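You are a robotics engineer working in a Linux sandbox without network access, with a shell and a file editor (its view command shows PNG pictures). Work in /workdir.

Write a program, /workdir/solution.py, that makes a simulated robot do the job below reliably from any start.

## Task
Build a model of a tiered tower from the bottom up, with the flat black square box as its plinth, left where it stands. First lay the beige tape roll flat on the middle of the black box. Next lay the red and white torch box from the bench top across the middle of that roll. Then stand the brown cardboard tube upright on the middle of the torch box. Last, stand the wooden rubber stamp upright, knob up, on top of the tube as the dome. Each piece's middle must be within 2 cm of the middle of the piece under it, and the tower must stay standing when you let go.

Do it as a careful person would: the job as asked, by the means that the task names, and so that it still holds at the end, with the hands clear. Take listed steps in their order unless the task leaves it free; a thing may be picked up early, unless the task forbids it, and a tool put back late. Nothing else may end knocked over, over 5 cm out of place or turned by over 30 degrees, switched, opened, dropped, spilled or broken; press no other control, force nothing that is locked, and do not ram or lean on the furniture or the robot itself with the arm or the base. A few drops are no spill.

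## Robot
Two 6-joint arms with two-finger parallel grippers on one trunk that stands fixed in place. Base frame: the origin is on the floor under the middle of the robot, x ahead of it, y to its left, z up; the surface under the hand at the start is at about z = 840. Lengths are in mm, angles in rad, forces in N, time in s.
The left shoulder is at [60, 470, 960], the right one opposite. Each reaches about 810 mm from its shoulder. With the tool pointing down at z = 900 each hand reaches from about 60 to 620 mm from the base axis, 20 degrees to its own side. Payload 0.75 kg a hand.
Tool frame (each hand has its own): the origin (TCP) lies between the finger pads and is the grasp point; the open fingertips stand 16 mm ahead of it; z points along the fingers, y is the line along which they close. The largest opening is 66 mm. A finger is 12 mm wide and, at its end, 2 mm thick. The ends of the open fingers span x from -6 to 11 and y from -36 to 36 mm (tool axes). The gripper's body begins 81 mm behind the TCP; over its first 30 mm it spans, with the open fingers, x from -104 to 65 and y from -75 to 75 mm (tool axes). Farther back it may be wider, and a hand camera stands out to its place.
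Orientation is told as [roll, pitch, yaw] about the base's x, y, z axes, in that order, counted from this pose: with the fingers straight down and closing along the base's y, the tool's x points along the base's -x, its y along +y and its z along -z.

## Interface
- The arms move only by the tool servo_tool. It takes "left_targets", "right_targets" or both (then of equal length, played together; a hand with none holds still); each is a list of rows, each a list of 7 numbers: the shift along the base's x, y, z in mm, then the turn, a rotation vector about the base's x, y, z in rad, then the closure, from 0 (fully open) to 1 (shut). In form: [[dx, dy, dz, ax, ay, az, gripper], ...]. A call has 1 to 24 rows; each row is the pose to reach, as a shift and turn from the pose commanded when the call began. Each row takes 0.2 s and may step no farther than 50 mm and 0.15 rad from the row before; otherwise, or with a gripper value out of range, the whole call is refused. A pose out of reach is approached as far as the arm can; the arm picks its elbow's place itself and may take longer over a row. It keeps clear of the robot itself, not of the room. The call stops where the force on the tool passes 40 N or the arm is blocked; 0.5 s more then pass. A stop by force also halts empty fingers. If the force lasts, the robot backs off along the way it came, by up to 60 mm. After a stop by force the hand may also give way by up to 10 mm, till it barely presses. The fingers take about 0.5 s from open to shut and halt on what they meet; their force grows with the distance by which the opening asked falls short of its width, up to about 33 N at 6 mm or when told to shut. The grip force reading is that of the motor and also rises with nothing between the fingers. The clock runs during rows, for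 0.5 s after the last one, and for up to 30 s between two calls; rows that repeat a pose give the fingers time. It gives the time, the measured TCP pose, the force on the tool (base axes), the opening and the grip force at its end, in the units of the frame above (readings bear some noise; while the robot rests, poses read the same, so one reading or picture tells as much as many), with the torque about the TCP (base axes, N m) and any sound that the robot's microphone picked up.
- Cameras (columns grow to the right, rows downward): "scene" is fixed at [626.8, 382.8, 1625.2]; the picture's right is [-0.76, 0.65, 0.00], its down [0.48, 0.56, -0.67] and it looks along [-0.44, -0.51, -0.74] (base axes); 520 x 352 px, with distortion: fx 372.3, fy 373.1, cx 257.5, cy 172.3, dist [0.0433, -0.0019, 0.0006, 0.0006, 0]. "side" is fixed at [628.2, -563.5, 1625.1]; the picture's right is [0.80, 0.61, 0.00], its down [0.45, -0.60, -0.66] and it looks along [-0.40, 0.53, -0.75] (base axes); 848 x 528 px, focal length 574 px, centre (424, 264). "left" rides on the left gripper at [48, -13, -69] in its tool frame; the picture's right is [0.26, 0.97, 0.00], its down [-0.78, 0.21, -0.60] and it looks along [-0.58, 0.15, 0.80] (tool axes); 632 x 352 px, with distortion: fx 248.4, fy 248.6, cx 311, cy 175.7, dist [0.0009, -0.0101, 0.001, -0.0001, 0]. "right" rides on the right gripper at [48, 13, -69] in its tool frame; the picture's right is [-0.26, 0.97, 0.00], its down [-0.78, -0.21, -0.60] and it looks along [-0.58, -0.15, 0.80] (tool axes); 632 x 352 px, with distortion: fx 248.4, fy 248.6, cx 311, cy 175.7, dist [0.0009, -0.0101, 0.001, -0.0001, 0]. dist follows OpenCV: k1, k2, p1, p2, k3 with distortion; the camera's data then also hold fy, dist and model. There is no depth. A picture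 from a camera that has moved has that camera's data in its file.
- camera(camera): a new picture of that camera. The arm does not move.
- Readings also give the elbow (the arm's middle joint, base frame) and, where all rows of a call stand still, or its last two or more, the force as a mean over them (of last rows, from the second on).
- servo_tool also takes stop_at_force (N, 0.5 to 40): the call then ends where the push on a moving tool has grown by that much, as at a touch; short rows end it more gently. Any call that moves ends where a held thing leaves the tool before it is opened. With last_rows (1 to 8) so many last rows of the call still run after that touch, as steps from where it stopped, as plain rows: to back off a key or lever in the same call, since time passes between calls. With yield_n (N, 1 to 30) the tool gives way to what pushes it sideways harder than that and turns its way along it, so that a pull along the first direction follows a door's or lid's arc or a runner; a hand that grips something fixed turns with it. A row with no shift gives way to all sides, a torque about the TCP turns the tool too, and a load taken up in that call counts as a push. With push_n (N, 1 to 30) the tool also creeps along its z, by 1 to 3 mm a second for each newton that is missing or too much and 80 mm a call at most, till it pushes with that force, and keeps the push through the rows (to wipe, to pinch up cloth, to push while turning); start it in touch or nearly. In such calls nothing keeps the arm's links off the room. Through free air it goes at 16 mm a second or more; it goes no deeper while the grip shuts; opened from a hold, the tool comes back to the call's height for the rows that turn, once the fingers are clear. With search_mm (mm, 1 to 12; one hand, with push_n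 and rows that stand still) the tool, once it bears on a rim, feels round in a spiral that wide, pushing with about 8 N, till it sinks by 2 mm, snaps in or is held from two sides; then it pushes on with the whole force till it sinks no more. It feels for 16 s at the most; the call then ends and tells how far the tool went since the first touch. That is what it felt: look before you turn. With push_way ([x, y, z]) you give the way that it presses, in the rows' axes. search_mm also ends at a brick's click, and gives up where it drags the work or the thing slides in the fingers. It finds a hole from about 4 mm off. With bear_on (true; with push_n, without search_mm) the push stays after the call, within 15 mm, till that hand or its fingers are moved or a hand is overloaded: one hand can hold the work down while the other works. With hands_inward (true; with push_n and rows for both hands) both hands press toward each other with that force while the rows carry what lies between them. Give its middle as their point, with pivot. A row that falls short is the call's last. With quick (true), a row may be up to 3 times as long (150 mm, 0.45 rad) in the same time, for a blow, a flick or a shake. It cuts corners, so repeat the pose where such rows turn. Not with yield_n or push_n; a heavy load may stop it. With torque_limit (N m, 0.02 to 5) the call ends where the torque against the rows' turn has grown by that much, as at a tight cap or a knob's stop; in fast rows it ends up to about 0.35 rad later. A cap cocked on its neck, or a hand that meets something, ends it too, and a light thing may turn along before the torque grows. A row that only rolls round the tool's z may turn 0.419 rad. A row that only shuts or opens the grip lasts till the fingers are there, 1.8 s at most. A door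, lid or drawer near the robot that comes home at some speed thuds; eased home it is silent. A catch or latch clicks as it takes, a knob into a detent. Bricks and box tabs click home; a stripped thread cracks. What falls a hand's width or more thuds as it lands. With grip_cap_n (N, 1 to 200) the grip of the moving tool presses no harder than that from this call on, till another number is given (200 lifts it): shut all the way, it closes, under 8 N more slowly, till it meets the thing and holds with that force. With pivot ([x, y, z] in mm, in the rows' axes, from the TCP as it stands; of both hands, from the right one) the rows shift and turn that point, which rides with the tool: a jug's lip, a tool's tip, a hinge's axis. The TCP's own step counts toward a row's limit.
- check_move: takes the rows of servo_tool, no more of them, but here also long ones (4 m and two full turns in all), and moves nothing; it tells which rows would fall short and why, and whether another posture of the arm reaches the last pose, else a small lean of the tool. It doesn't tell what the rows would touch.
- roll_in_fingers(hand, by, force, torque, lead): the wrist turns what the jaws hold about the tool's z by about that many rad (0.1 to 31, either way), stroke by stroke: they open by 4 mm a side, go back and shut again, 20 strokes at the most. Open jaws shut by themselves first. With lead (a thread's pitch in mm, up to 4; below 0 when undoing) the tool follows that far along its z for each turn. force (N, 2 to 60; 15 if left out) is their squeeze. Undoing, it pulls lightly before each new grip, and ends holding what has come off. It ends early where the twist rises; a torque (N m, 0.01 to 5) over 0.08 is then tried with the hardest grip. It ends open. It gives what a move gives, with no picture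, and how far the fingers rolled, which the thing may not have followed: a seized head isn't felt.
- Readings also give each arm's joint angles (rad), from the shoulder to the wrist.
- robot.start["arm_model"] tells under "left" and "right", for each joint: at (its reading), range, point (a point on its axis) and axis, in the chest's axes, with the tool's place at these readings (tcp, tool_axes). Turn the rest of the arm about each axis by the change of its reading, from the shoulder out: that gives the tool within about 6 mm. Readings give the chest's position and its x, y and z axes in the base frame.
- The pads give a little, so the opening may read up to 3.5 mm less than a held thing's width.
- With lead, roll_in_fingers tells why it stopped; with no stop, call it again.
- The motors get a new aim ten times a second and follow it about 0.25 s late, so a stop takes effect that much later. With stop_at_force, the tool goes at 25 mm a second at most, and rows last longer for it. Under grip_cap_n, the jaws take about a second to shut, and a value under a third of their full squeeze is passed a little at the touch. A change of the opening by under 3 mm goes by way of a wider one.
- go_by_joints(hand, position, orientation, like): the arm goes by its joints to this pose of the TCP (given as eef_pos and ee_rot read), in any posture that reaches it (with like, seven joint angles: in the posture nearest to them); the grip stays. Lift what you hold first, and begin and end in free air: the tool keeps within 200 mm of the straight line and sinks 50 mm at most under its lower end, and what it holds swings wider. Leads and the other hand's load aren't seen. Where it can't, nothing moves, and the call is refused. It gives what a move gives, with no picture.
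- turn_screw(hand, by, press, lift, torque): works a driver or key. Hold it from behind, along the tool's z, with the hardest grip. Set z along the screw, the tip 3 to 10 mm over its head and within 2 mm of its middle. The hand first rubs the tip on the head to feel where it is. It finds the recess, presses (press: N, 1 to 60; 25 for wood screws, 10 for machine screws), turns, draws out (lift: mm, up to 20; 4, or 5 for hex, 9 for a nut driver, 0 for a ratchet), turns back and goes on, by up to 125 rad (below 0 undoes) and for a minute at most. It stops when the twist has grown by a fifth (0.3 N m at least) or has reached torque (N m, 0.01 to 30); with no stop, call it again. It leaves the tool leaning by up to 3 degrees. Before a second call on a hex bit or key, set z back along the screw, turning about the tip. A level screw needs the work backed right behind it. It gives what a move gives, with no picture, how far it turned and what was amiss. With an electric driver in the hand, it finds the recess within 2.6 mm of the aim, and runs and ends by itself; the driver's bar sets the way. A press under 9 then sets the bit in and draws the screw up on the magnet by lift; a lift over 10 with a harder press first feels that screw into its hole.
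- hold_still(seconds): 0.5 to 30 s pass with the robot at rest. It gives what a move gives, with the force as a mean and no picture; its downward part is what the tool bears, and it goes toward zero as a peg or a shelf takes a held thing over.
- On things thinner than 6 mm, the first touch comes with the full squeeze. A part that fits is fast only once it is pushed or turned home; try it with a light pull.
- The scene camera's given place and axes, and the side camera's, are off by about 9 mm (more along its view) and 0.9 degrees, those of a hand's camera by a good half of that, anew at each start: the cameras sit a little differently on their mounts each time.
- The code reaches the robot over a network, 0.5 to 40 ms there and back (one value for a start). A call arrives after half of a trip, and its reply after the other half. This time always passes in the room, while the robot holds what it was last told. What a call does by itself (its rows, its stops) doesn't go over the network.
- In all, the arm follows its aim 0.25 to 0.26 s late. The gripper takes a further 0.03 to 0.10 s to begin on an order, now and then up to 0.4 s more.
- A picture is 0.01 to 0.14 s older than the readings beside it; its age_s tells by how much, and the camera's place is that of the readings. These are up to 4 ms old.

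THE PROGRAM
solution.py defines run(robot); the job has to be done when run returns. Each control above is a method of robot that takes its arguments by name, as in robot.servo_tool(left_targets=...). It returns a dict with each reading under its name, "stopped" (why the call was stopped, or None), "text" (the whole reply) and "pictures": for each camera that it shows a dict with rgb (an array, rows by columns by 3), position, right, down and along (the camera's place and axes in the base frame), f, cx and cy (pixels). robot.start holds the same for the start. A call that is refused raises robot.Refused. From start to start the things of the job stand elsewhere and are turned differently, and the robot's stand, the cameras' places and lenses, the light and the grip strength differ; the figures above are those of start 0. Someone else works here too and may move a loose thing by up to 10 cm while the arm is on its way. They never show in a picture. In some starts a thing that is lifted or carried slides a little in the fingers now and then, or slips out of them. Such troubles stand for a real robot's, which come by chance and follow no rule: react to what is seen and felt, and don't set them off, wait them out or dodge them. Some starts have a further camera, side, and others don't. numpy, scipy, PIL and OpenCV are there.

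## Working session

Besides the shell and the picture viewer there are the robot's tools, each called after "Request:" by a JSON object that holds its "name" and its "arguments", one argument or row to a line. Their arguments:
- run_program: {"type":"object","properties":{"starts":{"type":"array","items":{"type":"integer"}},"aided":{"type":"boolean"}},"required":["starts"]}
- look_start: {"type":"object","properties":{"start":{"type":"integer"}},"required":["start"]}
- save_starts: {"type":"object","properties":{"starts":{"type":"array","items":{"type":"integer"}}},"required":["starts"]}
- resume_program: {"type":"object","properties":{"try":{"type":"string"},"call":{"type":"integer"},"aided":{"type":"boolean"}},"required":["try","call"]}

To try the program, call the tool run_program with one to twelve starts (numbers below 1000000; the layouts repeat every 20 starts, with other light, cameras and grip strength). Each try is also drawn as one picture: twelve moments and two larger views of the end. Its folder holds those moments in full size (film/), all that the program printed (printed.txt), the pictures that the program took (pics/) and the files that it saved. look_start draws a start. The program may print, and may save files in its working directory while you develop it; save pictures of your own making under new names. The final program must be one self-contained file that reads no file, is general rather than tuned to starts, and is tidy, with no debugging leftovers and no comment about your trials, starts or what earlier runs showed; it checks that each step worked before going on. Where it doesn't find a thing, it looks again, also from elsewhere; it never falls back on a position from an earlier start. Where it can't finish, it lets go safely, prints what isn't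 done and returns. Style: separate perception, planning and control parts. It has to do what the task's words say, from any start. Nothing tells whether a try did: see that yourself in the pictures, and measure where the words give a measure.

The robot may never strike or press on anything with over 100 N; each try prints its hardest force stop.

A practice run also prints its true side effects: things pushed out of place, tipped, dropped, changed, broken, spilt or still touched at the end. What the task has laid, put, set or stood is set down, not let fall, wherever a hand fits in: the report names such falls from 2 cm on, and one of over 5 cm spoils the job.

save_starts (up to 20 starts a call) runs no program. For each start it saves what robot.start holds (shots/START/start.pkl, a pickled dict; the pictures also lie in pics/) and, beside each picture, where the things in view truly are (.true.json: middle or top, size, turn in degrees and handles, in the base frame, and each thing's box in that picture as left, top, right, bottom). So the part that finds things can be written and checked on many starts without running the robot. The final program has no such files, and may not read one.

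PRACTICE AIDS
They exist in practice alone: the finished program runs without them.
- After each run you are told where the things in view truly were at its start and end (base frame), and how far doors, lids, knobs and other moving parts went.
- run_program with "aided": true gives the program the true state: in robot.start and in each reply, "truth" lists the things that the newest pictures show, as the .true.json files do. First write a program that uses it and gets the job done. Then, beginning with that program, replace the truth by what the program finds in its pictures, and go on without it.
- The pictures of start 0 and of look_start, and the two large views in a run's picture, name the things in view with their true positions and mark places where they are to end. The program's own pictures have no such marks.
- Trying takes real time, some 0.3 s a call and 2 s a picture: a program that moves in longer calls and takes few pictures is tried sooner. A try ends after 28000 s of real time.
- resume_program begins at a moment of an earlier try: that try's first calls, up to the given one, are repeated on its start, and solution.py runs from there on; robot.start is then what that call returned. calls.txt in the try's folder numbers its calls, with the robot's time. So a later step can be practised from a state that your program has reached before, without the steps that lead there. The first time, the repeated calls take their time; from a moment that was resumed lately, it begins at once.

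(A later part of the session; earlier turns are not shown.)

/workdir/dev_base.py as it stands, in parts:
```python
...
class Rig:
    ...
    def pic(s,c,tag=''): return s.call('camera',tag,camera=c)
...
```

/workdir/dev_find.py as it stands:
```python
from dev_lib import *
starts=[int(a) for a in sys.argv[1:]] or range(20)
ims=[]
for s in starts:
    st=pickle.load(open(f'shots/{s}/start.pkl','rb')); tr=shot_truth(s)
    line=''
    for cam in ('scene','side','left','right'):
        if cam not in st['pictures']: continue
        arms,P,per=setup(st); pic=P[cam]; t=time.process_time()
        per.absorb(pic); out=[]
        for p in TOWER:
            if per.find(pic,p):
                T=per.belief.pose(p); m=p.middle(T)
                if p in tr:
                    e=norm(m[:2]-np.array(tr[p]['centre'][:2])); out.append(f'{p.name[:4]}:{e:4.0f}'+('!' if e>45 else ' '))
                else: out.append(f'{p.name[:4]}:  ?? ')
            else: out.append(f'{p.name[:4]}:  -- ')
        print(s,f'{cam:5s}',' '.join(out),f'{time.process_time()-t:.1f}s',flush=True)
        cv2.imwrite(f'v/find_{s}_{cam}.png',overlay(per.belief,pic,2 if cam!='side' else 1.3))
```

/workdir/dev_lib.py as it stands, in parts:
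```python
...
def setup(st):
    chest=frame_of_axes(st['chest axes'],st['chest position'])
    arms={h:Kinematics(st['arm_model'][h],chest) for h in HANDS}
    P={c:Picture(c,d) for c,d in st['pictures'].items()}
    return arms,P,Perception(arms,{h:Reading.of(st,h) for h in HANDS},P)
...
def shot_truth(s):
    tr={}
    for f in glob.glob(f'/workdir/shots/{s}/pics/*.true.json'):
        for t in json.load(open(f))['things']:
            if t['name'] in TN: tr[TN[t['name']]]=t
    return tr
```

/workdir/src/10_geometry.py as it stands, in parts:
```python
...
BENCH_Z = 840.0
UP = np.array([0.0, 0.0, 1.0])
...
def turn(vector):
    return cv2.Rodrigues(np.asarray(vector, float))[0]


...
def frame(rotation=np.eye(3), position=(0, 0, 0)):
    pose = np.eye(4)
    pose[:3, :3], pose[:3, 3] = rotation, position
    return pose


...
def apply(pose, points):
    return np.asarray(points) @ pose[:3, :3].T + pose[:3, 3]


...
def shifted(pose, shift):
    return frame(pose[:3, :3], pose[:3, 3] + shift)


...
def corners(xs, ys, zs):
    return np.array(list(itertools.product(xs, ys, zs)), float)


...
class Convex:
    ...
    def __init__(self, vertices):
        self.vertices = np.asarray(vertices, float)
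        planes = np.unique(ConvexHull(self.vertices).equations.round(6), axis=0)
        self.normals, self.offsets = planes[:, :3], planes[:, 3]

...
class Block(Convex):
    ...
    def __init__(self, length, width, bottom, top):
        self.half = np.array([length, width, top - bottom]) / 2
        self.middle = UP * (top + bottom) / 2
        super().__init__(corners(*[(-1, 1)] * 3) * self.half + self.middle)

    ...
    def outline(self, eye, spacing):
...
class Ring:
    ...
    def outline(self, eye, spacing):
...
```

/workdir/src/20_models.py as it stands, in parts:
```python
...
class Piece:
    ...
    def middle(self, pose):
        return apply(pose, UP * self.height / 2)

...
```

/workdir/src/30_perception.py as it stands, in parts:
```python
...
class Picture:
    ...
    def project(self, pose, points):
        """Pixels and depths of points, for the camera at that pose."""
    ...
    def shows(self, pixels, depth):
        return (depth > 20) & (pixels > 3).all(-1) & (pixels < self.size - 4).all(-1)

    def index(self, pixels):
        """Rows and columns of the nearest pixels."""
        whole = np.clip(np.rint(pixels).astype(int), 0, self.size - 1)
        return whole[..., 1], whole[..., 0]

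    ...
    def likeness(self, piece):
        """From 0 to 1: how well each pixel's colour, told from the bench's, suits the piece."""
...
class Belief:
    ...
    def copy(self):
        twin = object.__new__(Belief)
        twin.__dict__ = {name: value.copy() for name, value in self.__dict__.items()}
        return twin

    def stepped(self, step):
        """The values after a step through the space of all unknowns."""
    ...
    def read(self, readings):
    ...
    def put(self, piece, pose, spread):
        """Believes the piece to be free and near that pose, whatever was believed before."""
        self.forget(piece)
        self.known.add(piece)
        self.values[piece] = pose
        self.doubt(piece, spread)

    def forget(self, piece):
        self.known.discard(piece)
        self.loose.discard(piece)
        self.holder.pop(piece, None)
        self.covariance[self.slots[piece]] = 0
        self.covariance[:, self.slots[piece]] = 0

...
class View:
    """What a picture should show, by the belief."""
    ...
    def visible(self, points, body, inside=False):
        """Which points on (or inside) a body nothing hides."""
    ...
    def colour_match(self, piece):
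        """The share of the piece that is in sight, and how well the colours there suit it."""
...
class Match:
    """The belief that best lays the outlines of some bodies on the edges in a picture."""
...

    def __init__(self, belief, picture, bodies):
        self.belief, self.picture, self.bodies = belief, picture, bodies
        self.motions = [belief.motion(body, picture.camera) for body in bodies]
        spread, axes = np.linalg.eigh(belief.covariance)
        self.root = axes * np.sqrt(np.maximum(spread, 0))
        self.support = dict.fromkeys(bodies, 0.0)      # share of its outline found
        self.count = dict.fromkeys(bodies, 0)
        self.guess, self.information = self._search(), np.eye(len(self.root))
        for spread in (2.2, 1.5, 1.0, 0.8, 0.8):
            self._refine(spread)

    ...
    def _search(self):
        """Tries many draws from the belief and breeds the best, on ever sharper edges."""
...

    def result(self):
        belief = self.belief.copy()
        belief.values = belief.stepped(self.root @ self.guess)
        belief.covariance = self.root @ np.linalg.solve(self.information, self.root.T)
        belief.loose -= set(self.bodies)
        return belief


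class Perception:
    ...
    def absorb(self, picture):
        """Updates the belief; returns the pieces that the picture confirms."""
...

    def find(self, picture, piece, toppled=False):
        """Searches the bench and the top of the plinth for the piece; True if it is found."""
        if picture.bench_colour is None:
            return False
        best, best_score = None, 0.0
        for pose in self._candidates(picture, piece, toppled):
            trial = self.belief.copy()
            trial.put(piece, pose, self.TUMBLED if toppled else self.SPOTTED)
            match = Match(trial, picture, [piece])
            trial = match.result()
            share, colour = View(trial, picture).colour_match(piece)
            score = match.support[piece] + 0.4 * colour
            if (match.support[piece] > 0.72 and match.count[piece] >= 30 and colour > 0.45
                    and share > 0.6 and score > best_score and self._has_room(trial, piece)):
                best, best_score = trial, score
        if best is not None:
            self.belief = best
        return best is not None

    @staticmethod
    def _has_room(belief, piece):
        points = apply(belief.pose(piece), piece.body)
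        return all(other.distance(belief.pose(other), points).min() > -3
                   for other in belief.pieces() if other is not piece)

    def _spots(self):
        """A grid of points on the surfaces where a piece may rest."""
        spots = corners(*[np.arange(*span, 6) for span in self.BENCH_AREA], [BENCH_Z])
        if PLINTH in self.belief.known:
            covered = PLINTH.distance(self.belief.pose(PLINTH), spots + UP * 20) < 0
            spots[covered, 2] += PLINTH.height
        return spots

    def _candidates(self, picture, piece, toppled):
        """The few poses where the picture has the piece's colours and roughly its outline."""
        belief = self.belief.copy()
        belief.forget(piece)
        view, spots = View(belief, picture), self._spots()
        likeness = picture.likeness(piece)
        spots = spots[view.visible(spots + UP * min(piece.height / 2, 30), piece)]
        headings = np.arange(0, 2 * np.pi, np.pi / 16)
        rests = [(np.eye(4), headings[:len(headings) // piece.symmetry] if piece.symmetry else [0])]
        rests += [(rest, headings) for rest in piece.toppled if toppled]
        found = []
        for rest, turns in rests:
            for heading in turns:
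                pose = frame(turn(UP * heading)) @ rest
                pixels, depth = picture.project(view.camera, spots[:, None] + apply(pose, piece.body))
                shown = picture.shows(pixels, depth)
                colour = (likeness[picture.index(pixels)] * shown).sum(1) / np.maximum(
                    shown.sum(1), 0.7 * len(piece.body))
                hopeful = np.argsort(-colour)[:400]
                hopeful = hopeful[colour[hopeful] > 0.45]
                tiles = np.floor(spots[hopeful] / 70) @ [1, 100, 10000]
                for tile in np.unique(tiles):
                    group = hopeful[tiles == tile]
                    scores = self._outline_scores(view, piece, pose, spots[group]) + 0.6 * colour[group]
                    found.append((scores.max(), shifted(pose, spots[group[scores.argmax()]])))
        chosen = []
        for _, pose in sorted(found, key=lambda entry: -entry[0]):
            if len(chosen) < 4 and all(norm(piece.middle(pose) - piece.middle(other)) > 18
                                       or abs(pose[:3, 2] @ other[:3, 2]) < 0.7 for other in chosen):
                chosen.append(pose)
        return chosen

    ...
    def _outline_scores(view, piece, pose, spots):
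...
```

View /workdir/v/a.png

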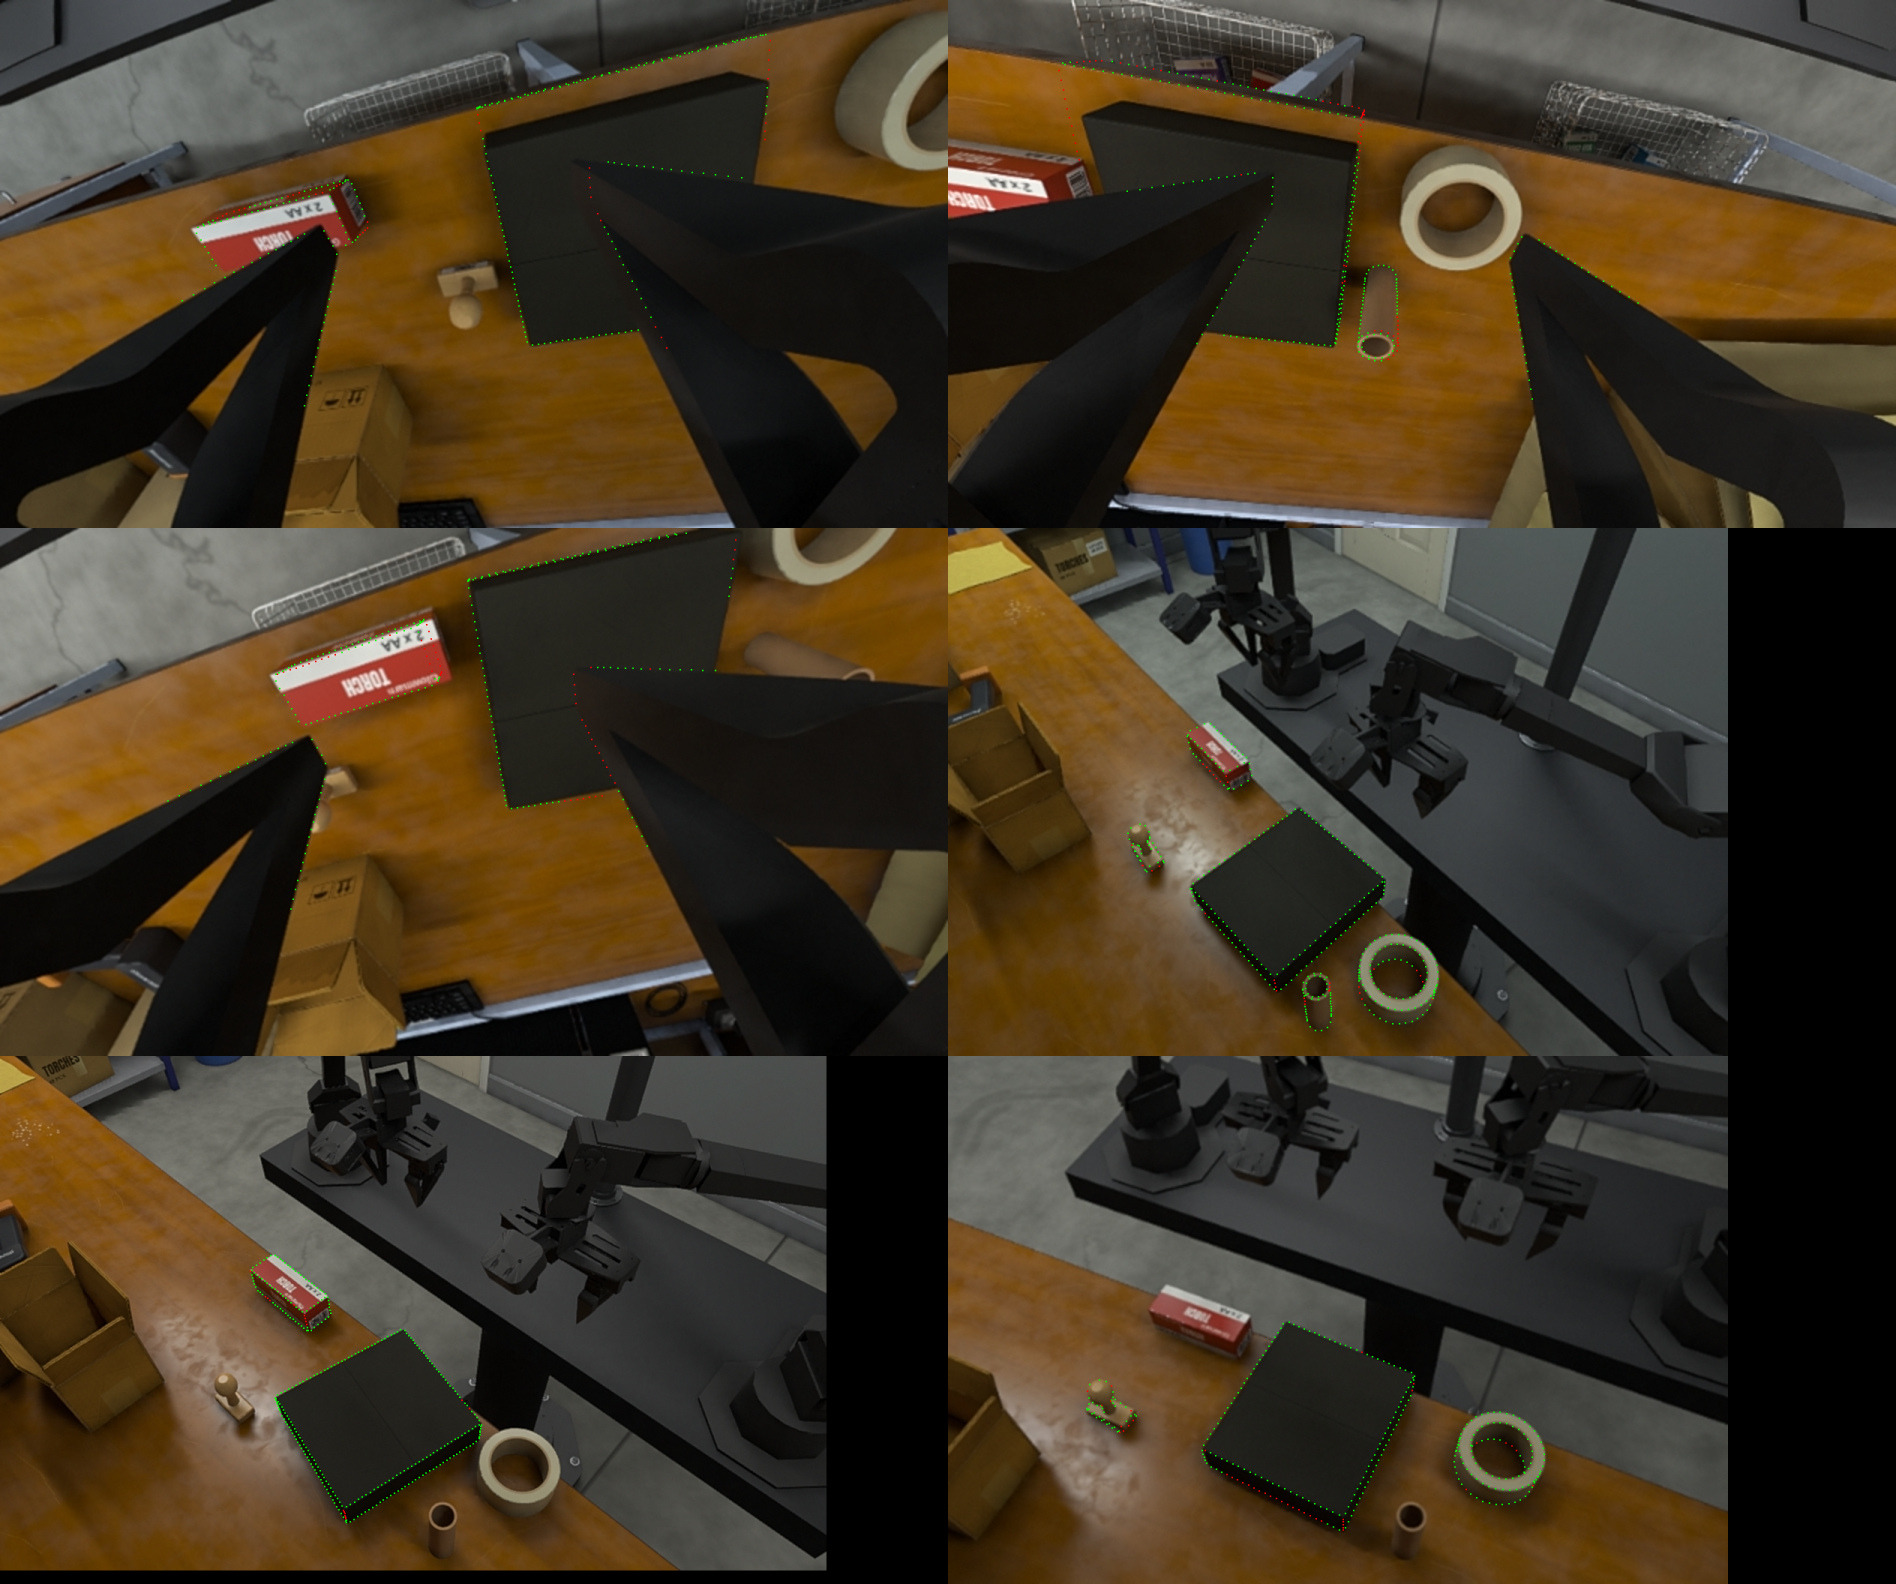

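```bash
cd /workdir && cat > dev_cand.py <<'EOF'
from dev_lib import *
for a in sys.argv[1:]:
    s,cam=a.split('_'); s=int(s)
    st=pickle.load(open(f'shots/{s}/start.pkl','rb')); tr=shot_truth(s)
    arms,P,per=setup(st); pic=P[cam]; per.absorb(pic)
    print('==',a,'bench',pic.bench_colour)
    for p in TOWER:
        for pose in per._candidates(pic,p,False):
            trial=per.belief.copy(); trial.put(p,pose,per.SPOTTED); m=Match(trial,pic,[p]); trial=m.result()
            sh,col=View(trial,pic).colour_match(p)
            c=np.array(tr[p]['centre'][:2]) if p in tr else np.zeros(2)
            print(f'  {p.name:15s} cand {norm(p.middle(pose)[:2]-c):4.0f} -> {norm(p.middle(trial.pose(p))[:2]-c):4.0f} sup {m.support[p]:.2f} n {m.count[p]} col {col:.2f} share {sh:.2f} maha {m.guess@m.guess:.1f}')
        per.find(pic,p)
EOF
export OMP_NUM_THREADS=1; (python dev_cand.py 10_right 12_left 17_right > v/f1.txt 2>&1 &  python dev_cand.py 0_scene 4_side 18_scene > v/f2.txt 2>&1; wait); cat v/f1.txt v/f2.txt
```

```text
== 10_right bench [105.  68.  15.]
  black box       cand   93 ->  107 sup 0.94 n 152 col 0.69 share 0.64 maha 24.0
  black box       cand   22 ->    3 sup 0.99 n 138 col 1.00 share 0.56 maha 6.8
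  black box       cand    6 ->    5 sup 0.99 n 138 col 1.00 share 0.56 maha 4.5
  black box       cand   67 ->   53 sup 0.82 n 151 col 0.92 share 0.52 maha 6.0
  tape roll       cand   91 ->   89 sup 0.57 n 28 col 1.00 share 0.25 maha 0.3
  tape roll       cand  513 ->  520 sup 0.16 n 145 col 0.58 share 1.00 maha 1.7
  tape roll       cand  542 ->  529 sup 0.09 n 139 col 0.59 share 1.00 maha 2.4
  tape roll       cand  113 ->   95 sup 0.63 n 27 col 1.00 share 0.21 maha 9.6
  torch box       cand   68 ->   69 sup 0.74 n 84 col 0.90 share 0.73 maha 3.0
  torch box       cand   78 ->   67 sup 0.77 n 84 col 0.98 share 0.73 maha 17.2
  torch box       cand   68 ->   48 sup 0.53 n 43 col 0.86 share 0.23 maha 4.3
  torch box       cand   88 ->   69 sup 0.54 n 83 col 0.89 share 0.67 maha 7.6
  cardboard tube  cand  368 ->  367 sup 0.26 n 82 col 0.69 share 1.00 maha 0.1
  cardboard tube  cand  573 ->  563 sup 0.28 n 32 col 0.06 share 0.50 maha 9.0
  cardboard tube  cand  532 ->  528 sup 0.63 n 46 col 0.03 share 0.62 maha 5.6
  cardboard tube  cand  295 ->  314 sup 0.79 n 28 col 0.00 share 0.33 maha 4.5
  rubber stamp    cand   84 ->   85 sup 0.60 n 67 col 0.99 share 1.00 maha 0.2
  rubber stamp    cand  263 ->  242 sup 0.00 n 0 col 0.00 share 0.38 maha 8.4
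  rubber stamp    cand  299 ->  284 sup 0.69 n 35 col 0.13 share 0.52 maha 5.2
  rubber stamp    cand   97 ->   86 sup 0.56 n 64 col 0.97 share 1.00 maha 2.4
== 12_left bench [126.  78.  16.]
  black box       cand   36 ->   36 sup 0.97 n 172 col 1.00 share 0.60 maha 3.0
  black box       cand   57 ->   45 sup 0.97 n 172 col 1.00 share 0.60 maha 4.1
  black box       cand   38 ->   27 sup 0.48 n 186 col 0.92 share 0.52 maha 11.9
  black box       cand   92 ->   87 sup 0.75 n 188 col 0.69 share 0.64 maha 10.7
  tape roll       cand   63 ->   64 sup 0.68 n 159 col 1.00 share 1.00 maha 4.0
  tape roll       cand   80 ->   67 sup 0.68 n 160 col 1.00 share 1.00 maha 5.9
  tape roll       cand  480 ->  482 sup 0.20 n 15 col 1.00 share 0.17 maha 2.4
  tape roll       cand  462 ->  456 sup 0.14 n 29 col 0.75 share 0.38 maha 0.8
  torch box       cand  121 ->  118 sup 0.22 n 37 col 0.00 share 0.43 maha 7.7
  cardboard tube  cand   70 ->   71 sup 0.81 n 78 col 0.97 share 1.00 maha 2.1
  cardboard tube  cand   48 ->   65 sup 0.79 n 78 col 0.97 share 1.00 maha 6.0
  cardboard tube  cand  247 ->  249 sup 0.26 n 87 col 0.64 share 1.00 maha 0.2
  cardboard tube  cand  304 ->  336 sup 0.68 n 74 col 0.00 share 1.00 maha 9.5
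  rubber stamp    cand  452 ->  445 sup 0.43 n 65 col 0.44 share 1.00 maha 1.8
  rubber stamp    cand  405 ->  399 sup 0.45 n 18 col 0.00 share 0.00 maha 5.0
  rubber stamp    cand  522 ->  516 sup 0.48 n 63 col 0.48 share 1.00 maha 0.3
  rubber stamp    cand  505 ->  508 sup 0.23 n 47 col 0.35 share 1.00 maha 2.0
== 17_right bench [114.  72.  15.]
  black box       cand   65 ->   72 sup 0.93 n 117 col 1.00 share 0.64 maha 12.6
  black box       cand   99 ->   94 sup 0.84 n 121 col 0.79 share 0.56 maha 10.8
  black box       cand   58 ->   66 sup 0.95 n 117 col 1.00 share 0.64 maha 20.6
  black box       cand   75 ->   79 sup 0.21 n 120 col 0.57 share 0.72 maha 0.5
  tape roll       cand  515 ->  507 sup 0.39 n 82 col 1.00 share 0.62 maha 1.5
  tape roll       cand  748 ->  747 sup 0.20 n 80 col 0.70 share 0.79 maha 1.5
  tape roll       cand  581 ->  574 sup 0.19 n 101 col 1.00 share 0.79 maha 0.8
  tape roll       cand  707 ->  721 sup 0.16 n 70 col 1.00 share 0.67 maha 6.1
  torch box       cand   68 ->   71 sup 0.78 n 105 col 0.95 share 1.00 maha 4.7
  torch box       cand   38 ->   56 sup 0.69 n 108 col 0.95 share 1.00 maha 9.6
  torch box       cand  405 ->  405 sup 0.69 n 54 col 0.44 share 0.90 maha 2.4
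  torch box       cand  117 ->   96 sup 0.62 n 105 col 0.94 share 1.00 maha 8.3
  cardboard tube  cand  505 ->  504 sup 0.57 n 74 col 0.81 share 1.00 maha 1.0
  cardboard tube  cand  665 ->  664 sup 0.40 n 58 col 0.00 share 1.00 maha 4.1
  cardboard tube  cand  486 ->  484 sup 0.59 n 75 col 0.68 share 1.00 maha 1.0
  cardboard tube  cand  646 ->  643 sup 0.31 n 59 col 0.83 share 1.00 maha 0.3
  rubber stamp    cand  182 ->  161 sup 0.71 n 41 col 0.19 share 0.67 maha 4.1
  rubber stamp    cand  260 ->  281 sup 0.44 n 54 col 0.00 share 1.00 maha 4.9
  rubber stamp    cand  235 ->  233 sup 0.28 n 46 col 0.83 share 1.00 maha 2.1
  rubber stamp    cand   55 ->   74 sup 0.20 n 9 col 1.00 share 0.05 maha 3.8
== 0_scene bench [90. 59. 14.]
  black box       cand   19 ->   17 sup 0.96 n 138 col 1.00 share 1.00 maha 1.7
  black box       cand   37 ->   28 sup 0.97 n 138 col 1.00 share 1.00 maha 2.7
  black box       cand   79 ->   52 sup 0.96 n 137 col 1.00 share 1.00 maha 12.9
  black box       cand   55 ->   41 sup 0.39 n 138 col 0.93 share 1.00 maha 3.4
  tape roll       cand   30 ->   27 sup 0.91 n 105 col 0.96 share 1.00 maha 0.4
  tape roll       cand  387 ->  382 sup 0.29 n 85 col 0.84 share 1.00 maha 1.5
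  tape roll       cand  410 ->  409 sup 0.31 n 85 col 0.84 share 1.00 maha 0.3
  tape roll       cand  326 ->  328 sup 0.27 n 64 col 1.00 share 0.71 maha 0.4
  torch box       cand   87 ->   89 sup 0.41 n 51 col 0.97 share 1.00 maha 0.4
  torch box       cand   84 ->   52 sup 0.84 n 57 col 0.62 share 1.00 maha 13.6
  torch box       cand  107 ->   94 sup 0.30 n 57 col 0.93 share 1.00 maha 4.2
  torch box       cand  110 ->  108 sup 0.38 n 48 col 0.95 share 1.00 maha 0.9
  cardboard tube  cand   36 ->   34 sup 0.87 n 55 col 0.88 share 1.00 maha 0.4
  cardboard tube  cand  366 ->  383 sup 0.31 n 49 col 0.25 share 1.00 maha 8.2
  cardboard tube  cand  441 ->  450 sup 0.43 n 44 col 0.41 share 0.88 maha 4.2
  cardboard tube  cand  493 ->  501 sup 0.49 n 43 col 0.46 share 0.88 maha 4.4
  rubber stamp    cand   45 ->   43 sup 0.50 n 42 col 0.87 share 1.00 maha 8.8
  rubber stamp    cand   71 ->   55 sup 0.38 n 42 col 1.00 share 1.00 maha 3.5
  rubber stamp    cand  188 ->  189 sup 0.15 n 34 col 0.98 share 1.00 maha 0.9
  rubber stamp    cand   29 ->   38 sup 0.93 n 41 col 0.94 share 1.00 maha 13.3
== 4_side bench [95. 59. 14.]
  black box       cand   16 ->   16 sup 0.96 n 237 col 1.00 share 1.00 maha 0.5
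  black box       cand   51 ->   36 sup 0.96 n 237 col 1.00 share 1.00 maha 3.5
  black box       cand   30 ->   10 sup 0.97 n 237 col 1.00 share 1.00 maha 6.6
  black box       cand   70 ->   47 sup 0.96 n 237 col 1.00 share 1.00 maha 8.2
  tape roll       cand  419 ->  410 sup 0.23 n 141 col 0.82 share 1.00 maha 3.1
  tape roll       cand  534 ->  538 sup 0.24 n 138 col 0.99 share 1.00 maha 0.2
  tape roll       cand  443 ->  419 sup 0.21 n 141 col 0.82 share 1.00 maha 7.7
  tape roll       cand  477 ->  464 sup 0.15 n 134 col 0.75 share 1.00 maha 4.9
  torch box       cand    9 ->   10 sup 0.88 n 96 col 0.76 share 1.00 maha 0.1
  torch box       cand   21 ->    4 sup 0.91 n 96 col 0.76 share 1.00 maha 10.6
  torch box       cand   66 ->   35 sup 0.58 n 96 col 0.67 share 1.00 maha 14.5
  torch box       cand   28 ->    9 sup 0.91 n 96 col 0.76 share 1.00 maha 12.0
  cardboard tube  cand  423 ->  426 sup 0.38 n 60 col 0.60 share 1.00 maha 1.9
  cardboard tube  cand  474 ->  476 sup 0.42 n 57 col 0.51 share 1.00 maha 5.0
  cardboard tube  cand  362 ->  405 sup 0.39 n 62 col 0.61 share 1.00 maha 18.0
  cardboard tube  cand  154 ->  157 sup 0.13 n 83 col 0.88 share 1.00 maha 0.2
  rubber stamp    cand  258 ->  251 sup 0.18 n 60 col 0.21 share 1.00 maha 7.4
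  rubber stamp    cand  228 ->  244 sup 0.39 n 61 col 0.07 share 1.00 maha 6.5
  rubber stamp    cand  114 ->   90 sup 0.15 n 67 col 0.91 share 1.00 maha 5.8
  rubber stamp    cand  107 ->   91 sup 0.14 n 50 col 0.92 share 0.95 maha 3.7
== 18_scene bench [89. 56. 14.]
  black box       cand    9 ->    6 sup 0.84 n 165 col 1.00 share 1.00 maha 4.9
  black box       cand   23 ->   32 sup 0.65 n 180 col 0.80 share 1.00 maha 14.9
  black box       cand   39 ->   19 sup 0.84 n 165 col 1.00 share 1.00 maha 10.7
  black box       cand   69 ->   41 sup 0.83 n 165 col 1.00 share 1.00 maha 14.6
  tape roll       cand    9 ->   15 sup 0.94 n 113 col 0.91 share 1.00 maha 0.4
  tape roll       cand  463 ->  458 sup 0.29 n 100 col 0.48 share 1.00 maha 13.2
  tape roll       cand  527 ->  508 sup 0.24 n 100 col 0.55 share 1.00 maha 17.0
  tape roll       cand   88 ->   88 sup 0.21 n 107 col 1.00 share 1.00 maha 0.1
  torch box       cand   42 ->   45 sup 0.35 n 75 col 0.63 share 1.00 maha 0.4
  torch box       cand  442 ->  445 sup 0.21 n 57 col 0.93 share 1.00 maha 0.6
  torch box       cand  353 ->  355 sup 0.14 n 44 col 0.93 share 1.00 maha 0.8
  torch box       cand  439 ->  437 sup 0.23 n 52 col 0.85 share 0.97 maha 0.1
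  cardboard tube  cand  127 ->  148 sup 0.37 n 59 col 0.72 share 1.00 maha 4.0
  cardboard tube  cand  274 ->  253 sup 0.31 n 51 col 0.18 share 0.88 maha 5.3
  cardboard tube  cand  457 ->  440 sup 0.42 n 53 col 0.61 share 1.00 maha 3.9
  cardboard tube  cand  360 ->  368 sup 0.29 n 55 col 0.57 share 1.00 maha 3.2
  rubber stamp    cand   12 ->   17 sup 0.82 n 49 col 0.95 share 1.00 maha 0.6
  rubber stamp    cand   41 ->   34 sup 0.38 n 48 col 0.98 share 1.00 maha 0.6
  rubber stamp    cand   15 ->   15 sup 0.74 n 50 col 0.95 share 1.00 maha 2.1
  rubber stamp    cand  226 ->  228 sup 0.32 n 44 col 0.99 share 1.00 maha 0.1
```

```bash
cd /workdir && python - <<'EOF'
import re
s=open('src/30_perception.py').read()
old=s[s.index('    def find(self, picture, piece, toppled=False):'):s.index('    @staticmethod\n    def _has_room')]
new='''    def find(self, picture, piece, toppled=False):
        """Searches the bench and the top of the plinth for the piece; True if it is found."""
        if picture.bench_colour is None:
            return False
        best, best_score = None, 0.0
        for pose in self._candidates(picture, piece, toppled):
            trial = self.belief.copy()
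            spread = np.array(self.TUMBLED if toppled else self.SPOTTED)
            trial.put(piece, pose, spread)
            match = Match(trial, picture, [piece])
            if match.support[piece] < self.SUPPORT:
                continue
            trial.put(piece, pose, spread * [10, 10, 1, 1, 1, 4])
            match = Match(trial, picture, [piece], match.step())
            trial = match.result()
            share, colour = View(trial, picture).colour_match(piece)
            score = match.support[piece] + 0.4 * colour - 0.01 * match.surprise()
            if (match.support[piece] > 0.72 and match.count[piece] >= 30 and colour > 0.45
                    and share > 0.5 and score > best_score and self._has_room(trial, piece)):
                best, best_score = trial, score
        if best is not None:
            self.belief = best
        return best is not None

'''
s=s.replace(old,new)
old=s[s.index('    def _candidates(self'):s.index('        chosen = []')]
new='''    def _candidates(self, picture, piece, toppled):
        """The few poses where the picture has the piece's colours and roughly its outline."""
        def colour_at(pose, spots):
            pixels, depth = picture.project(view.camera, spots[:, None] + apply(pose, piece.body))
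            shown = picture.shows(pixels, depth)
            return ((picture.likeness(piece)[picture.index(pixels)] * shown).sum(1)
                    / np.maximum(shown.sum(1), 0.7 * len(piece.body)))

        belief = self.belief.copy()
        belief.forget(piece)
        view, spots = View(belief, picture), self._spots(10 if piece is PLINTH else 5)
        headings = np.arange(0, 2 * np.pi, np.pi / 12)
        rests = [(np.eye(4), headings[:len(headings) // piece.symmetry] if piece.symmetry else [0])]
        rests += [(rest, headings) for rest in piece.toppled if toppled]
        found = []
        for rest, turns in rests:
            near = spots[colour_at(rest, spots) > 0.12]
            near = near[view.visible(near + UP * min(piece.height / 2, 30), piece)]
            for heading in turns:
                pose = frame(turn(UP * heading)) @ rest
                colour = colour_at(pose, near)
                hopeful, colour = near[colour > 0.4], colour[colour > 0.4]
                tiles = np.floor(hopeful / 90) @ [1, 100, 10000]
                for tile in np.unique(tiles):
                    group = hopeful[tiles == tile]
                    scores = (self._outline_scores(view, piece, pose, group)
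                              + 0.3 * colour[tiles == tile])
                    found.append((scores.max(), shifted(pose, group[scores.argmax()])))
'''
s=s.replace(old,new)
s=s.replace('''    def _spots(self):
        """A grid of points on the surfaces where a piece may rest."""
        spots = corners(*[np.arange(*span, 6) for span in self.BENCH_AREA], [BENCH_Z])''','''    def _spots(self, spacing):
        """A grid of points on the surfaces where a piece may rest."""
        spots = corners(*[np.arange(*span, spacing) for span in self.BENCH_AREA], [BENCH_Z])''')
s=s.replace('''    def __init__(self, belief, picture, bodies):
        self.belief, self.picture, self.bodies = belief, picture, bodies''','''    def __init__(self, belief, picture, bodies, first_step=None):
        self.belief, self.picture, self.bodies = belief, picture, bodies''')
s=s.replace('''        self.guess, self.information = self._search(), np.eye(len(self.root))
''','''        self.information = np.eye(len(self.root))
        self.guess = (self._search() if first_step is None
                      else np.linalg.lstsq(self.root, first_step, 1e-8)[0])
''')
s=s.replace('''    def result(self):
        belief = self.belief.copy()
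        belief.values = belief.stepped(self.root @ self.guess)''','''    def step(self):
        return self.root @ self.guess

    def surprise(self):
        return self.guess @ self.guess

    def result(self):
        belief = self.belief.copy()
        belief.values = belief.stepped(self.step())''')
open('src/30_perception.py','w').write(s)
s=open('src/10_geometry.py').read()
s=s.replace("    return np.array(list(itertools.product(xs, ys, zs)), float)","    return np.stack(np.meshgrid(xs, ys, zs, indexing=\"ij\"), -1).reshape(-1, 3).astype(float)")
open('src/10_geometry.py','w').write(s)
EOF
export OMP_NUM_THREADS=1; (python dev_find.py 0 1 2 3 4 5 6 7 8 9 > v/f1.txt 2>&1 &  python dev_find.py 10 11 12 13 14 15 16 17 18 19 > v/f2.txt 2>&1; wait); cat v/f1.txt v/f2.txt
```

```text
0 scene blac:  15  tape:  13  torc:  15  card:   8  rubb:   9  11.8s
0 side  blac:   4  tape:   5  torc:   6  card:   5  rubb:   6  13.2s
0 left  blac:   7  tape:   7  torc:  --  card:   7  rubb:  --  6.7s
0 right blac:  35  tape:  38  torc:  25  card:  --  rubb:  19  8.5s
1 scene blac:  11  tape:   8  torc:  12  card:   7  rubb:  12  12.9s
1 side  blac:   7  tape:   8  torc:   7  card:   9  rubb:   7  10.8s
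1 left  blac:  --  tape:   7  torc:  --  card:  10  rubb:  --  7.4s
1 right blac:   9  tape:  --  torc:   5  card:  --  rubb:  11  8.7s
2 scene blac:  12  tape:  14  torc:   7  card:  12  rubb:   9  9.7s
2 side  blac:   6  tape:   5  torc:  11  card:   4  rubb:   9  13.8s
2 left  blac:  --  tape:  14  torc:  --  card:  10  rubb:  --  7.0s
2 right blac:  15  tape:  18  torc:   8  card:  --  rubb:  --  8.1s
3 scene blac:  12  tape:  12  torc:   6  card:  10  rubb:   7  9.1s
3 side  blac:   8  tape:   8  torc:   5  card:   7  rubb:  --  12.0s
3 left  blac:  --  tape:   4  torc:  --  card:   4  rubb:  --  6.6s
3 right blac:  32  tape:  --  torc:  15  card:  --  rubb:  17  5.8s
4 scene blac:  14  tape:  16  torc:  12  card:  17  rubb:  15  10.7s
4 side  blac:  16  tape:  11  torc:  13  card:   8  rubb:  10  13.7s
4 left  blac:  26  tape:   8  torc:  --  card:  18  rubb:  --  5.1s
4 right blac:  10  tape:  --  torc:  --  card:  --  rubb:  10  7.0s
5 scene blac:  12  tape:   7  torc:  19  card:  10  rubb:  20  10.2s
5 side  blac:  11  tape:  12  torc:   9  card:  11  rubb:  --  10.4s
5 left  blac:   9  tape:  11  torc:  --  card:  15  rubb:  --  7.5s
5 right blac:  --  tape:  --  torc:  10  card:  --  rubb:   6  7.3s
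6 scene blac:  15  tape:  13  torc:  13  card:   9  rubb:   9  10.3s
6 side  blac:   5  tape:   5  torc:   7  card:   5  rubb:   6  12.0s
6 left  blac:  --  tape:   8  torc:  --  card:  10  rubb:  --  7.1s
6 right blac:   3  tape:  --  torc:  --  card:  --  rubb:   6  6.5s
7 scene blac:  11  tape:  10  torc:  15  card:   8  rubb:  12  10.5s
7 side  blac:   2  tape:   1  torc:   4  card:   2  rubb:   3  9.6s
7 left  blac:  12  tape:   7  torc:  --  card:  10  rubb:  --  7.2s
7 right blac:  74! tape:  --  torc:  --  card:  --  rubb:  --  7.0s
8 scene blac:  10  tape:   9  torc:  13  card:  10  rubb:  13  9.7s
8 side  blac:  15  tape:  15  torc:  12  card:  14  rubb:  11  11.3s
8 left  blac:  --  tape:  13  torc:  --  card:  15  rubb:  --  6.7s
8 right blac:   3  tape:  --  torc:   5  card:  --  rubb:   6  8.1s
9 scene blac:   5  tape:   5  torc:   6  card:   3  rubb:   5  7.3s
9 side  blac:   1  tape:   1  torc:   5  card:   1  rubb:   4  8.7s
9 left  blac:  37  tape:  11  torc:  --  card:  11  rubb:  12  5.3s
9 right blac:  16  tape:  --  torc:  12  card:  --  rubb:  11  5.5s
10 scene blac:  25  tape:  26  torc:  32  card:  23  rubb:  --  12.1s
10 side  blac:  10  tape:   9  torc:  14  card:  14  rubb:  15  15.5s
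10 left  blac:  --  tape:   8  torc:  --  card:  15  rubb:  --  6.6s
10 right blac:  12  tape:  --  torc:   8  card:  --  rubb:   9  8.3s
11 scene blac:   3  tape:   3  torc:   4  card:   3  rubb:   4  9.5s
11 side  blac:  17  tape:  17  torc:  13  card:  16  rubb:  13  9.1s
11 left  blac:  --  tape:   1  torc:  --  card:   2  rubb:  --  7.0s
11 right blac:  --  tape:  --  torc:  --  card:  --  rubb:  --  6.7s
12 scene blac:   4  tape:   5  torc:   6  card:   2  rubb:   6  10.7s
12 side  blac:  12  tape:  10  torc:  15  card:  12  rubb:  --  11.6s
12 left  blac:  35  tape:  12  torc:  --  card:  16  rubb:  --  6.9s
12 right blac:  53! tape:  --  torc:  32  card:  --  rubb:  37  7.9s
13 scene blac:  20  tape:  20  torc:  16  card:  17  rubb:  16  13.4s
13 side  blac:  13  tape:  12  torc:  15  card:   9  rubb:  12  11.7s
13 left  blac:  24  tape:   6  torc:  --  card:  14  rubb:  --  6.8s
13 right blac:  26  tape:  --  torc:  15  card:  --  rubb:  22  8.1s
14 scene blac:  12  tape:  12  torc:   9  card:  11  rubb:   8  9.7s
14 side  blac:  11  tape:   7  torc:  10  card:   5  rubb:   8  10.1s
14 left  blac:   8  tape:  --  torc:  --  card:  11  rubb:  --  6.6s
14 right blac:   6  tape:  --  torc:  11  card:  --  rubb:  10  5.4s
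15 scene blac:  11  tape:  11  torc:  11  card:   8  rubb:  10  9.8s
15 side  blac:   9  tape:   8  torc:  13  card:   9  rubb:  13  10.8s
15 left  blac:  --  tape:  12  torc:  --  card:  20  rubb:  --  6.0s
15 right blac:  21  tape:  --  torc:  --  card:  --  rubb:  21  8.7s
16 scene blac:   7  tape:   9  torc:   6  card:   8  rubb:  --  10.8s
16 side  blac:   4  tape:   7  torc:   9  card:   7  rubb:   8  13.3s
16 left  blac:  --  tape:   9  torc:  --  card:  14  rubb:  --  6.9s
16 right blac:  --  tape:  --  torc:  30  card:  --  rubb:  14  8.0s
17 scene blac:  23  tape:  27  torc:  17  card:  21  rubb:  12  11.2s
17 side  blac:   3  tape:   5  torc:   6  card:   5  rubb:   8  10.0s
17 left  blac:   8  tape:  11  torc:   8  card:   9  rubb:  --  6.2s
17 right blac:  72! tape:  --  torc:  67! card:  --  rubb:  --  7.5s
18 scene blac:  16  tape:  16  torc:  18  card:  12  rubb:  14  11.6s
18 side  blac:   6  tape:   5  torc:  11  card:   9  rubb:  10  10.7s
18 left  blac:  54! tape:  22  torc:  --  card:  26  rubb:  --  6.7s
18 right blac:   9  tape:  --  torc:  11  card:  --  rubb:  16  8.2s
19 scene blac:  25  tape:  21  torc:  24  card:  19  rubb:  23  10.7s
19 side  blac:  18  tape:  14  torc:  14  card:  12  rubb:  12  9.1s
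19 left  blac:  12  tape:   9  torc:  --  card:   9  rubb:  --  6.1s
19 right blac:  16  tape:  --  torc:   6  card:  --  rubb:   3  5.0s
```

```bash
cd /workdir && export OMP_NUM_THREADS=1; python -m cProfile -s cumtime dev_find.py 0 2>&1 | head -50
```

```text
0 scene blac:  15  tape:  13  torc:  15  card:   8  rubb:   9  9.1s
0 side  blac:   4  tape:   5  torc:   6  card:   5  rubb:   6  9.3s
0 left  blac:   7  tape:   7  torc:  --  card:   7  rubb:  --  4.8s
0 right blac:  35  tape:  38  torc:  25  card:  --  rubb:  19  6.0s
         7148656 function calls (7098029 primitive calls) in 30.285 seconds

   Ordered by: cumulative time

   ncalls  tottime  percall  cumtime  percall filename:lineno(function)
    401/1    0.007    0.000   30.289   30.289 {built-in method builtins.exec}
        1    0.004    0.004   30.289   30.289 dev_find.py:1(<module>)
       20    0.008    0.000   28.634    1.432 30_perception.py:467(find)
       20    0.198    0.010   18.331    0.917 30_perception.py:505(_candidates)
     2733    0.431    0.000   11.932    0.004 30_perception.py:540(_outline_scores)
      122    0.013    0.000   10.280    0.084 30_perception.py:353(__init__)
      610    0.145    0.000    6.351    0.010 30_perception.py:396(_refine)
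     3439    0.109    0.000    6.261    0.002 30_perception.py:305(outline)
      687    0.141    0.000    6.112    0.009 30_perception.py:366(_edges)
     9927    4.099    0.000    5.448    0.001 30_perception.py:23(project)
      172    0.787    0.005    5.413    0.031 30_perception.py:507(colour_at)
     2950    0.457    0.000    3.989    0.001 10_geometry.py:144(outline)
      687    0.115    0.000    3.219    0.005 30_perception.py:325(edges)
     3439    0.284    0.000    2.981    0.001 30_perception.py:319(normals)
   227500    2.899    0.000    2.899    0.000 {method 'reduce' of 'numpy.ufunc' objects}
     3618    0.059    0.000    2.866    0.001 30_perception.py:170(tool)
      760    0.071    0.000    2.837    0.004 30_perception.py:281(__init__)
    12032    1.019    0.000    2.782    0.000 20_models.py:106(chain)
     6005    1.282    0.000    2.489    0.000 30_perception.py:43(edge_evidence)
      771    0.240    0.000    2.101    0.003 30_perception.py:295(visible)
       57    0.005    0.000    1.941    0.034 __init__.py:1(<module>)
       77    0.316    0.004    1.921    0.025 30_perception.py:371(_search)
      122    0.007    0.000    1.838    0.015 30_perception.py:215(motion)
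     2733    0.038    0.000    1.770    0.001 {built-in method builtins.sum}
      244    0.041    0.000    1.759    0.007 30_perception.py:202(_derivative)
     3676    0.489    0.000    1.749    0.000 30_perception.py:35(shows)
    26414    0.536    0.000    1.741    0.000 10_geometry.py:103(along_line)
     8199    0.010    0.000    1.732    0.000 30_perception.py:549(<genexpr>)
     3032    0.010    0.000    1.653    0.001 30_perception.py:185(camera)
     7236    0.018    0.000    1.629    0.000 20_models.py:116(pose)
    15800    0.806    0.000    1.411    0.000 10_geometry.py:122(hides)
     2272    0.002    0.000    1.343    0.001 30_perception.py:222(<lambda>)
    75729    0.557    0.000    1.293    0.000 _linalg.py:2623(norm)
     1388    0.273    0.000    1.266    0.001 10_geometry.py:218(outline)
     7352    0.014    0.000    1.260    0.000 {method 'all' of 'numpy.ndarray' objects}
     7352    0.007    0.000    1.246    0.000 _methods.py:66(_all)
     4610    0.006    0.000    1.229    0.000 30_perception.py:190(pose)
    38023    0.061    0.000    1.173    0.000 fromnumeric.py:51(_wrapfunc)
     6222    0.198    0.000    1.167    0.000 30_perception.py:38(index)
    28948    0.096    0.000    1.167    0.000 fromnumeric.py:2241(clip)
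    36877    0.304    0.000    1.061    0.000 10_geometry.py:55(unit)
```

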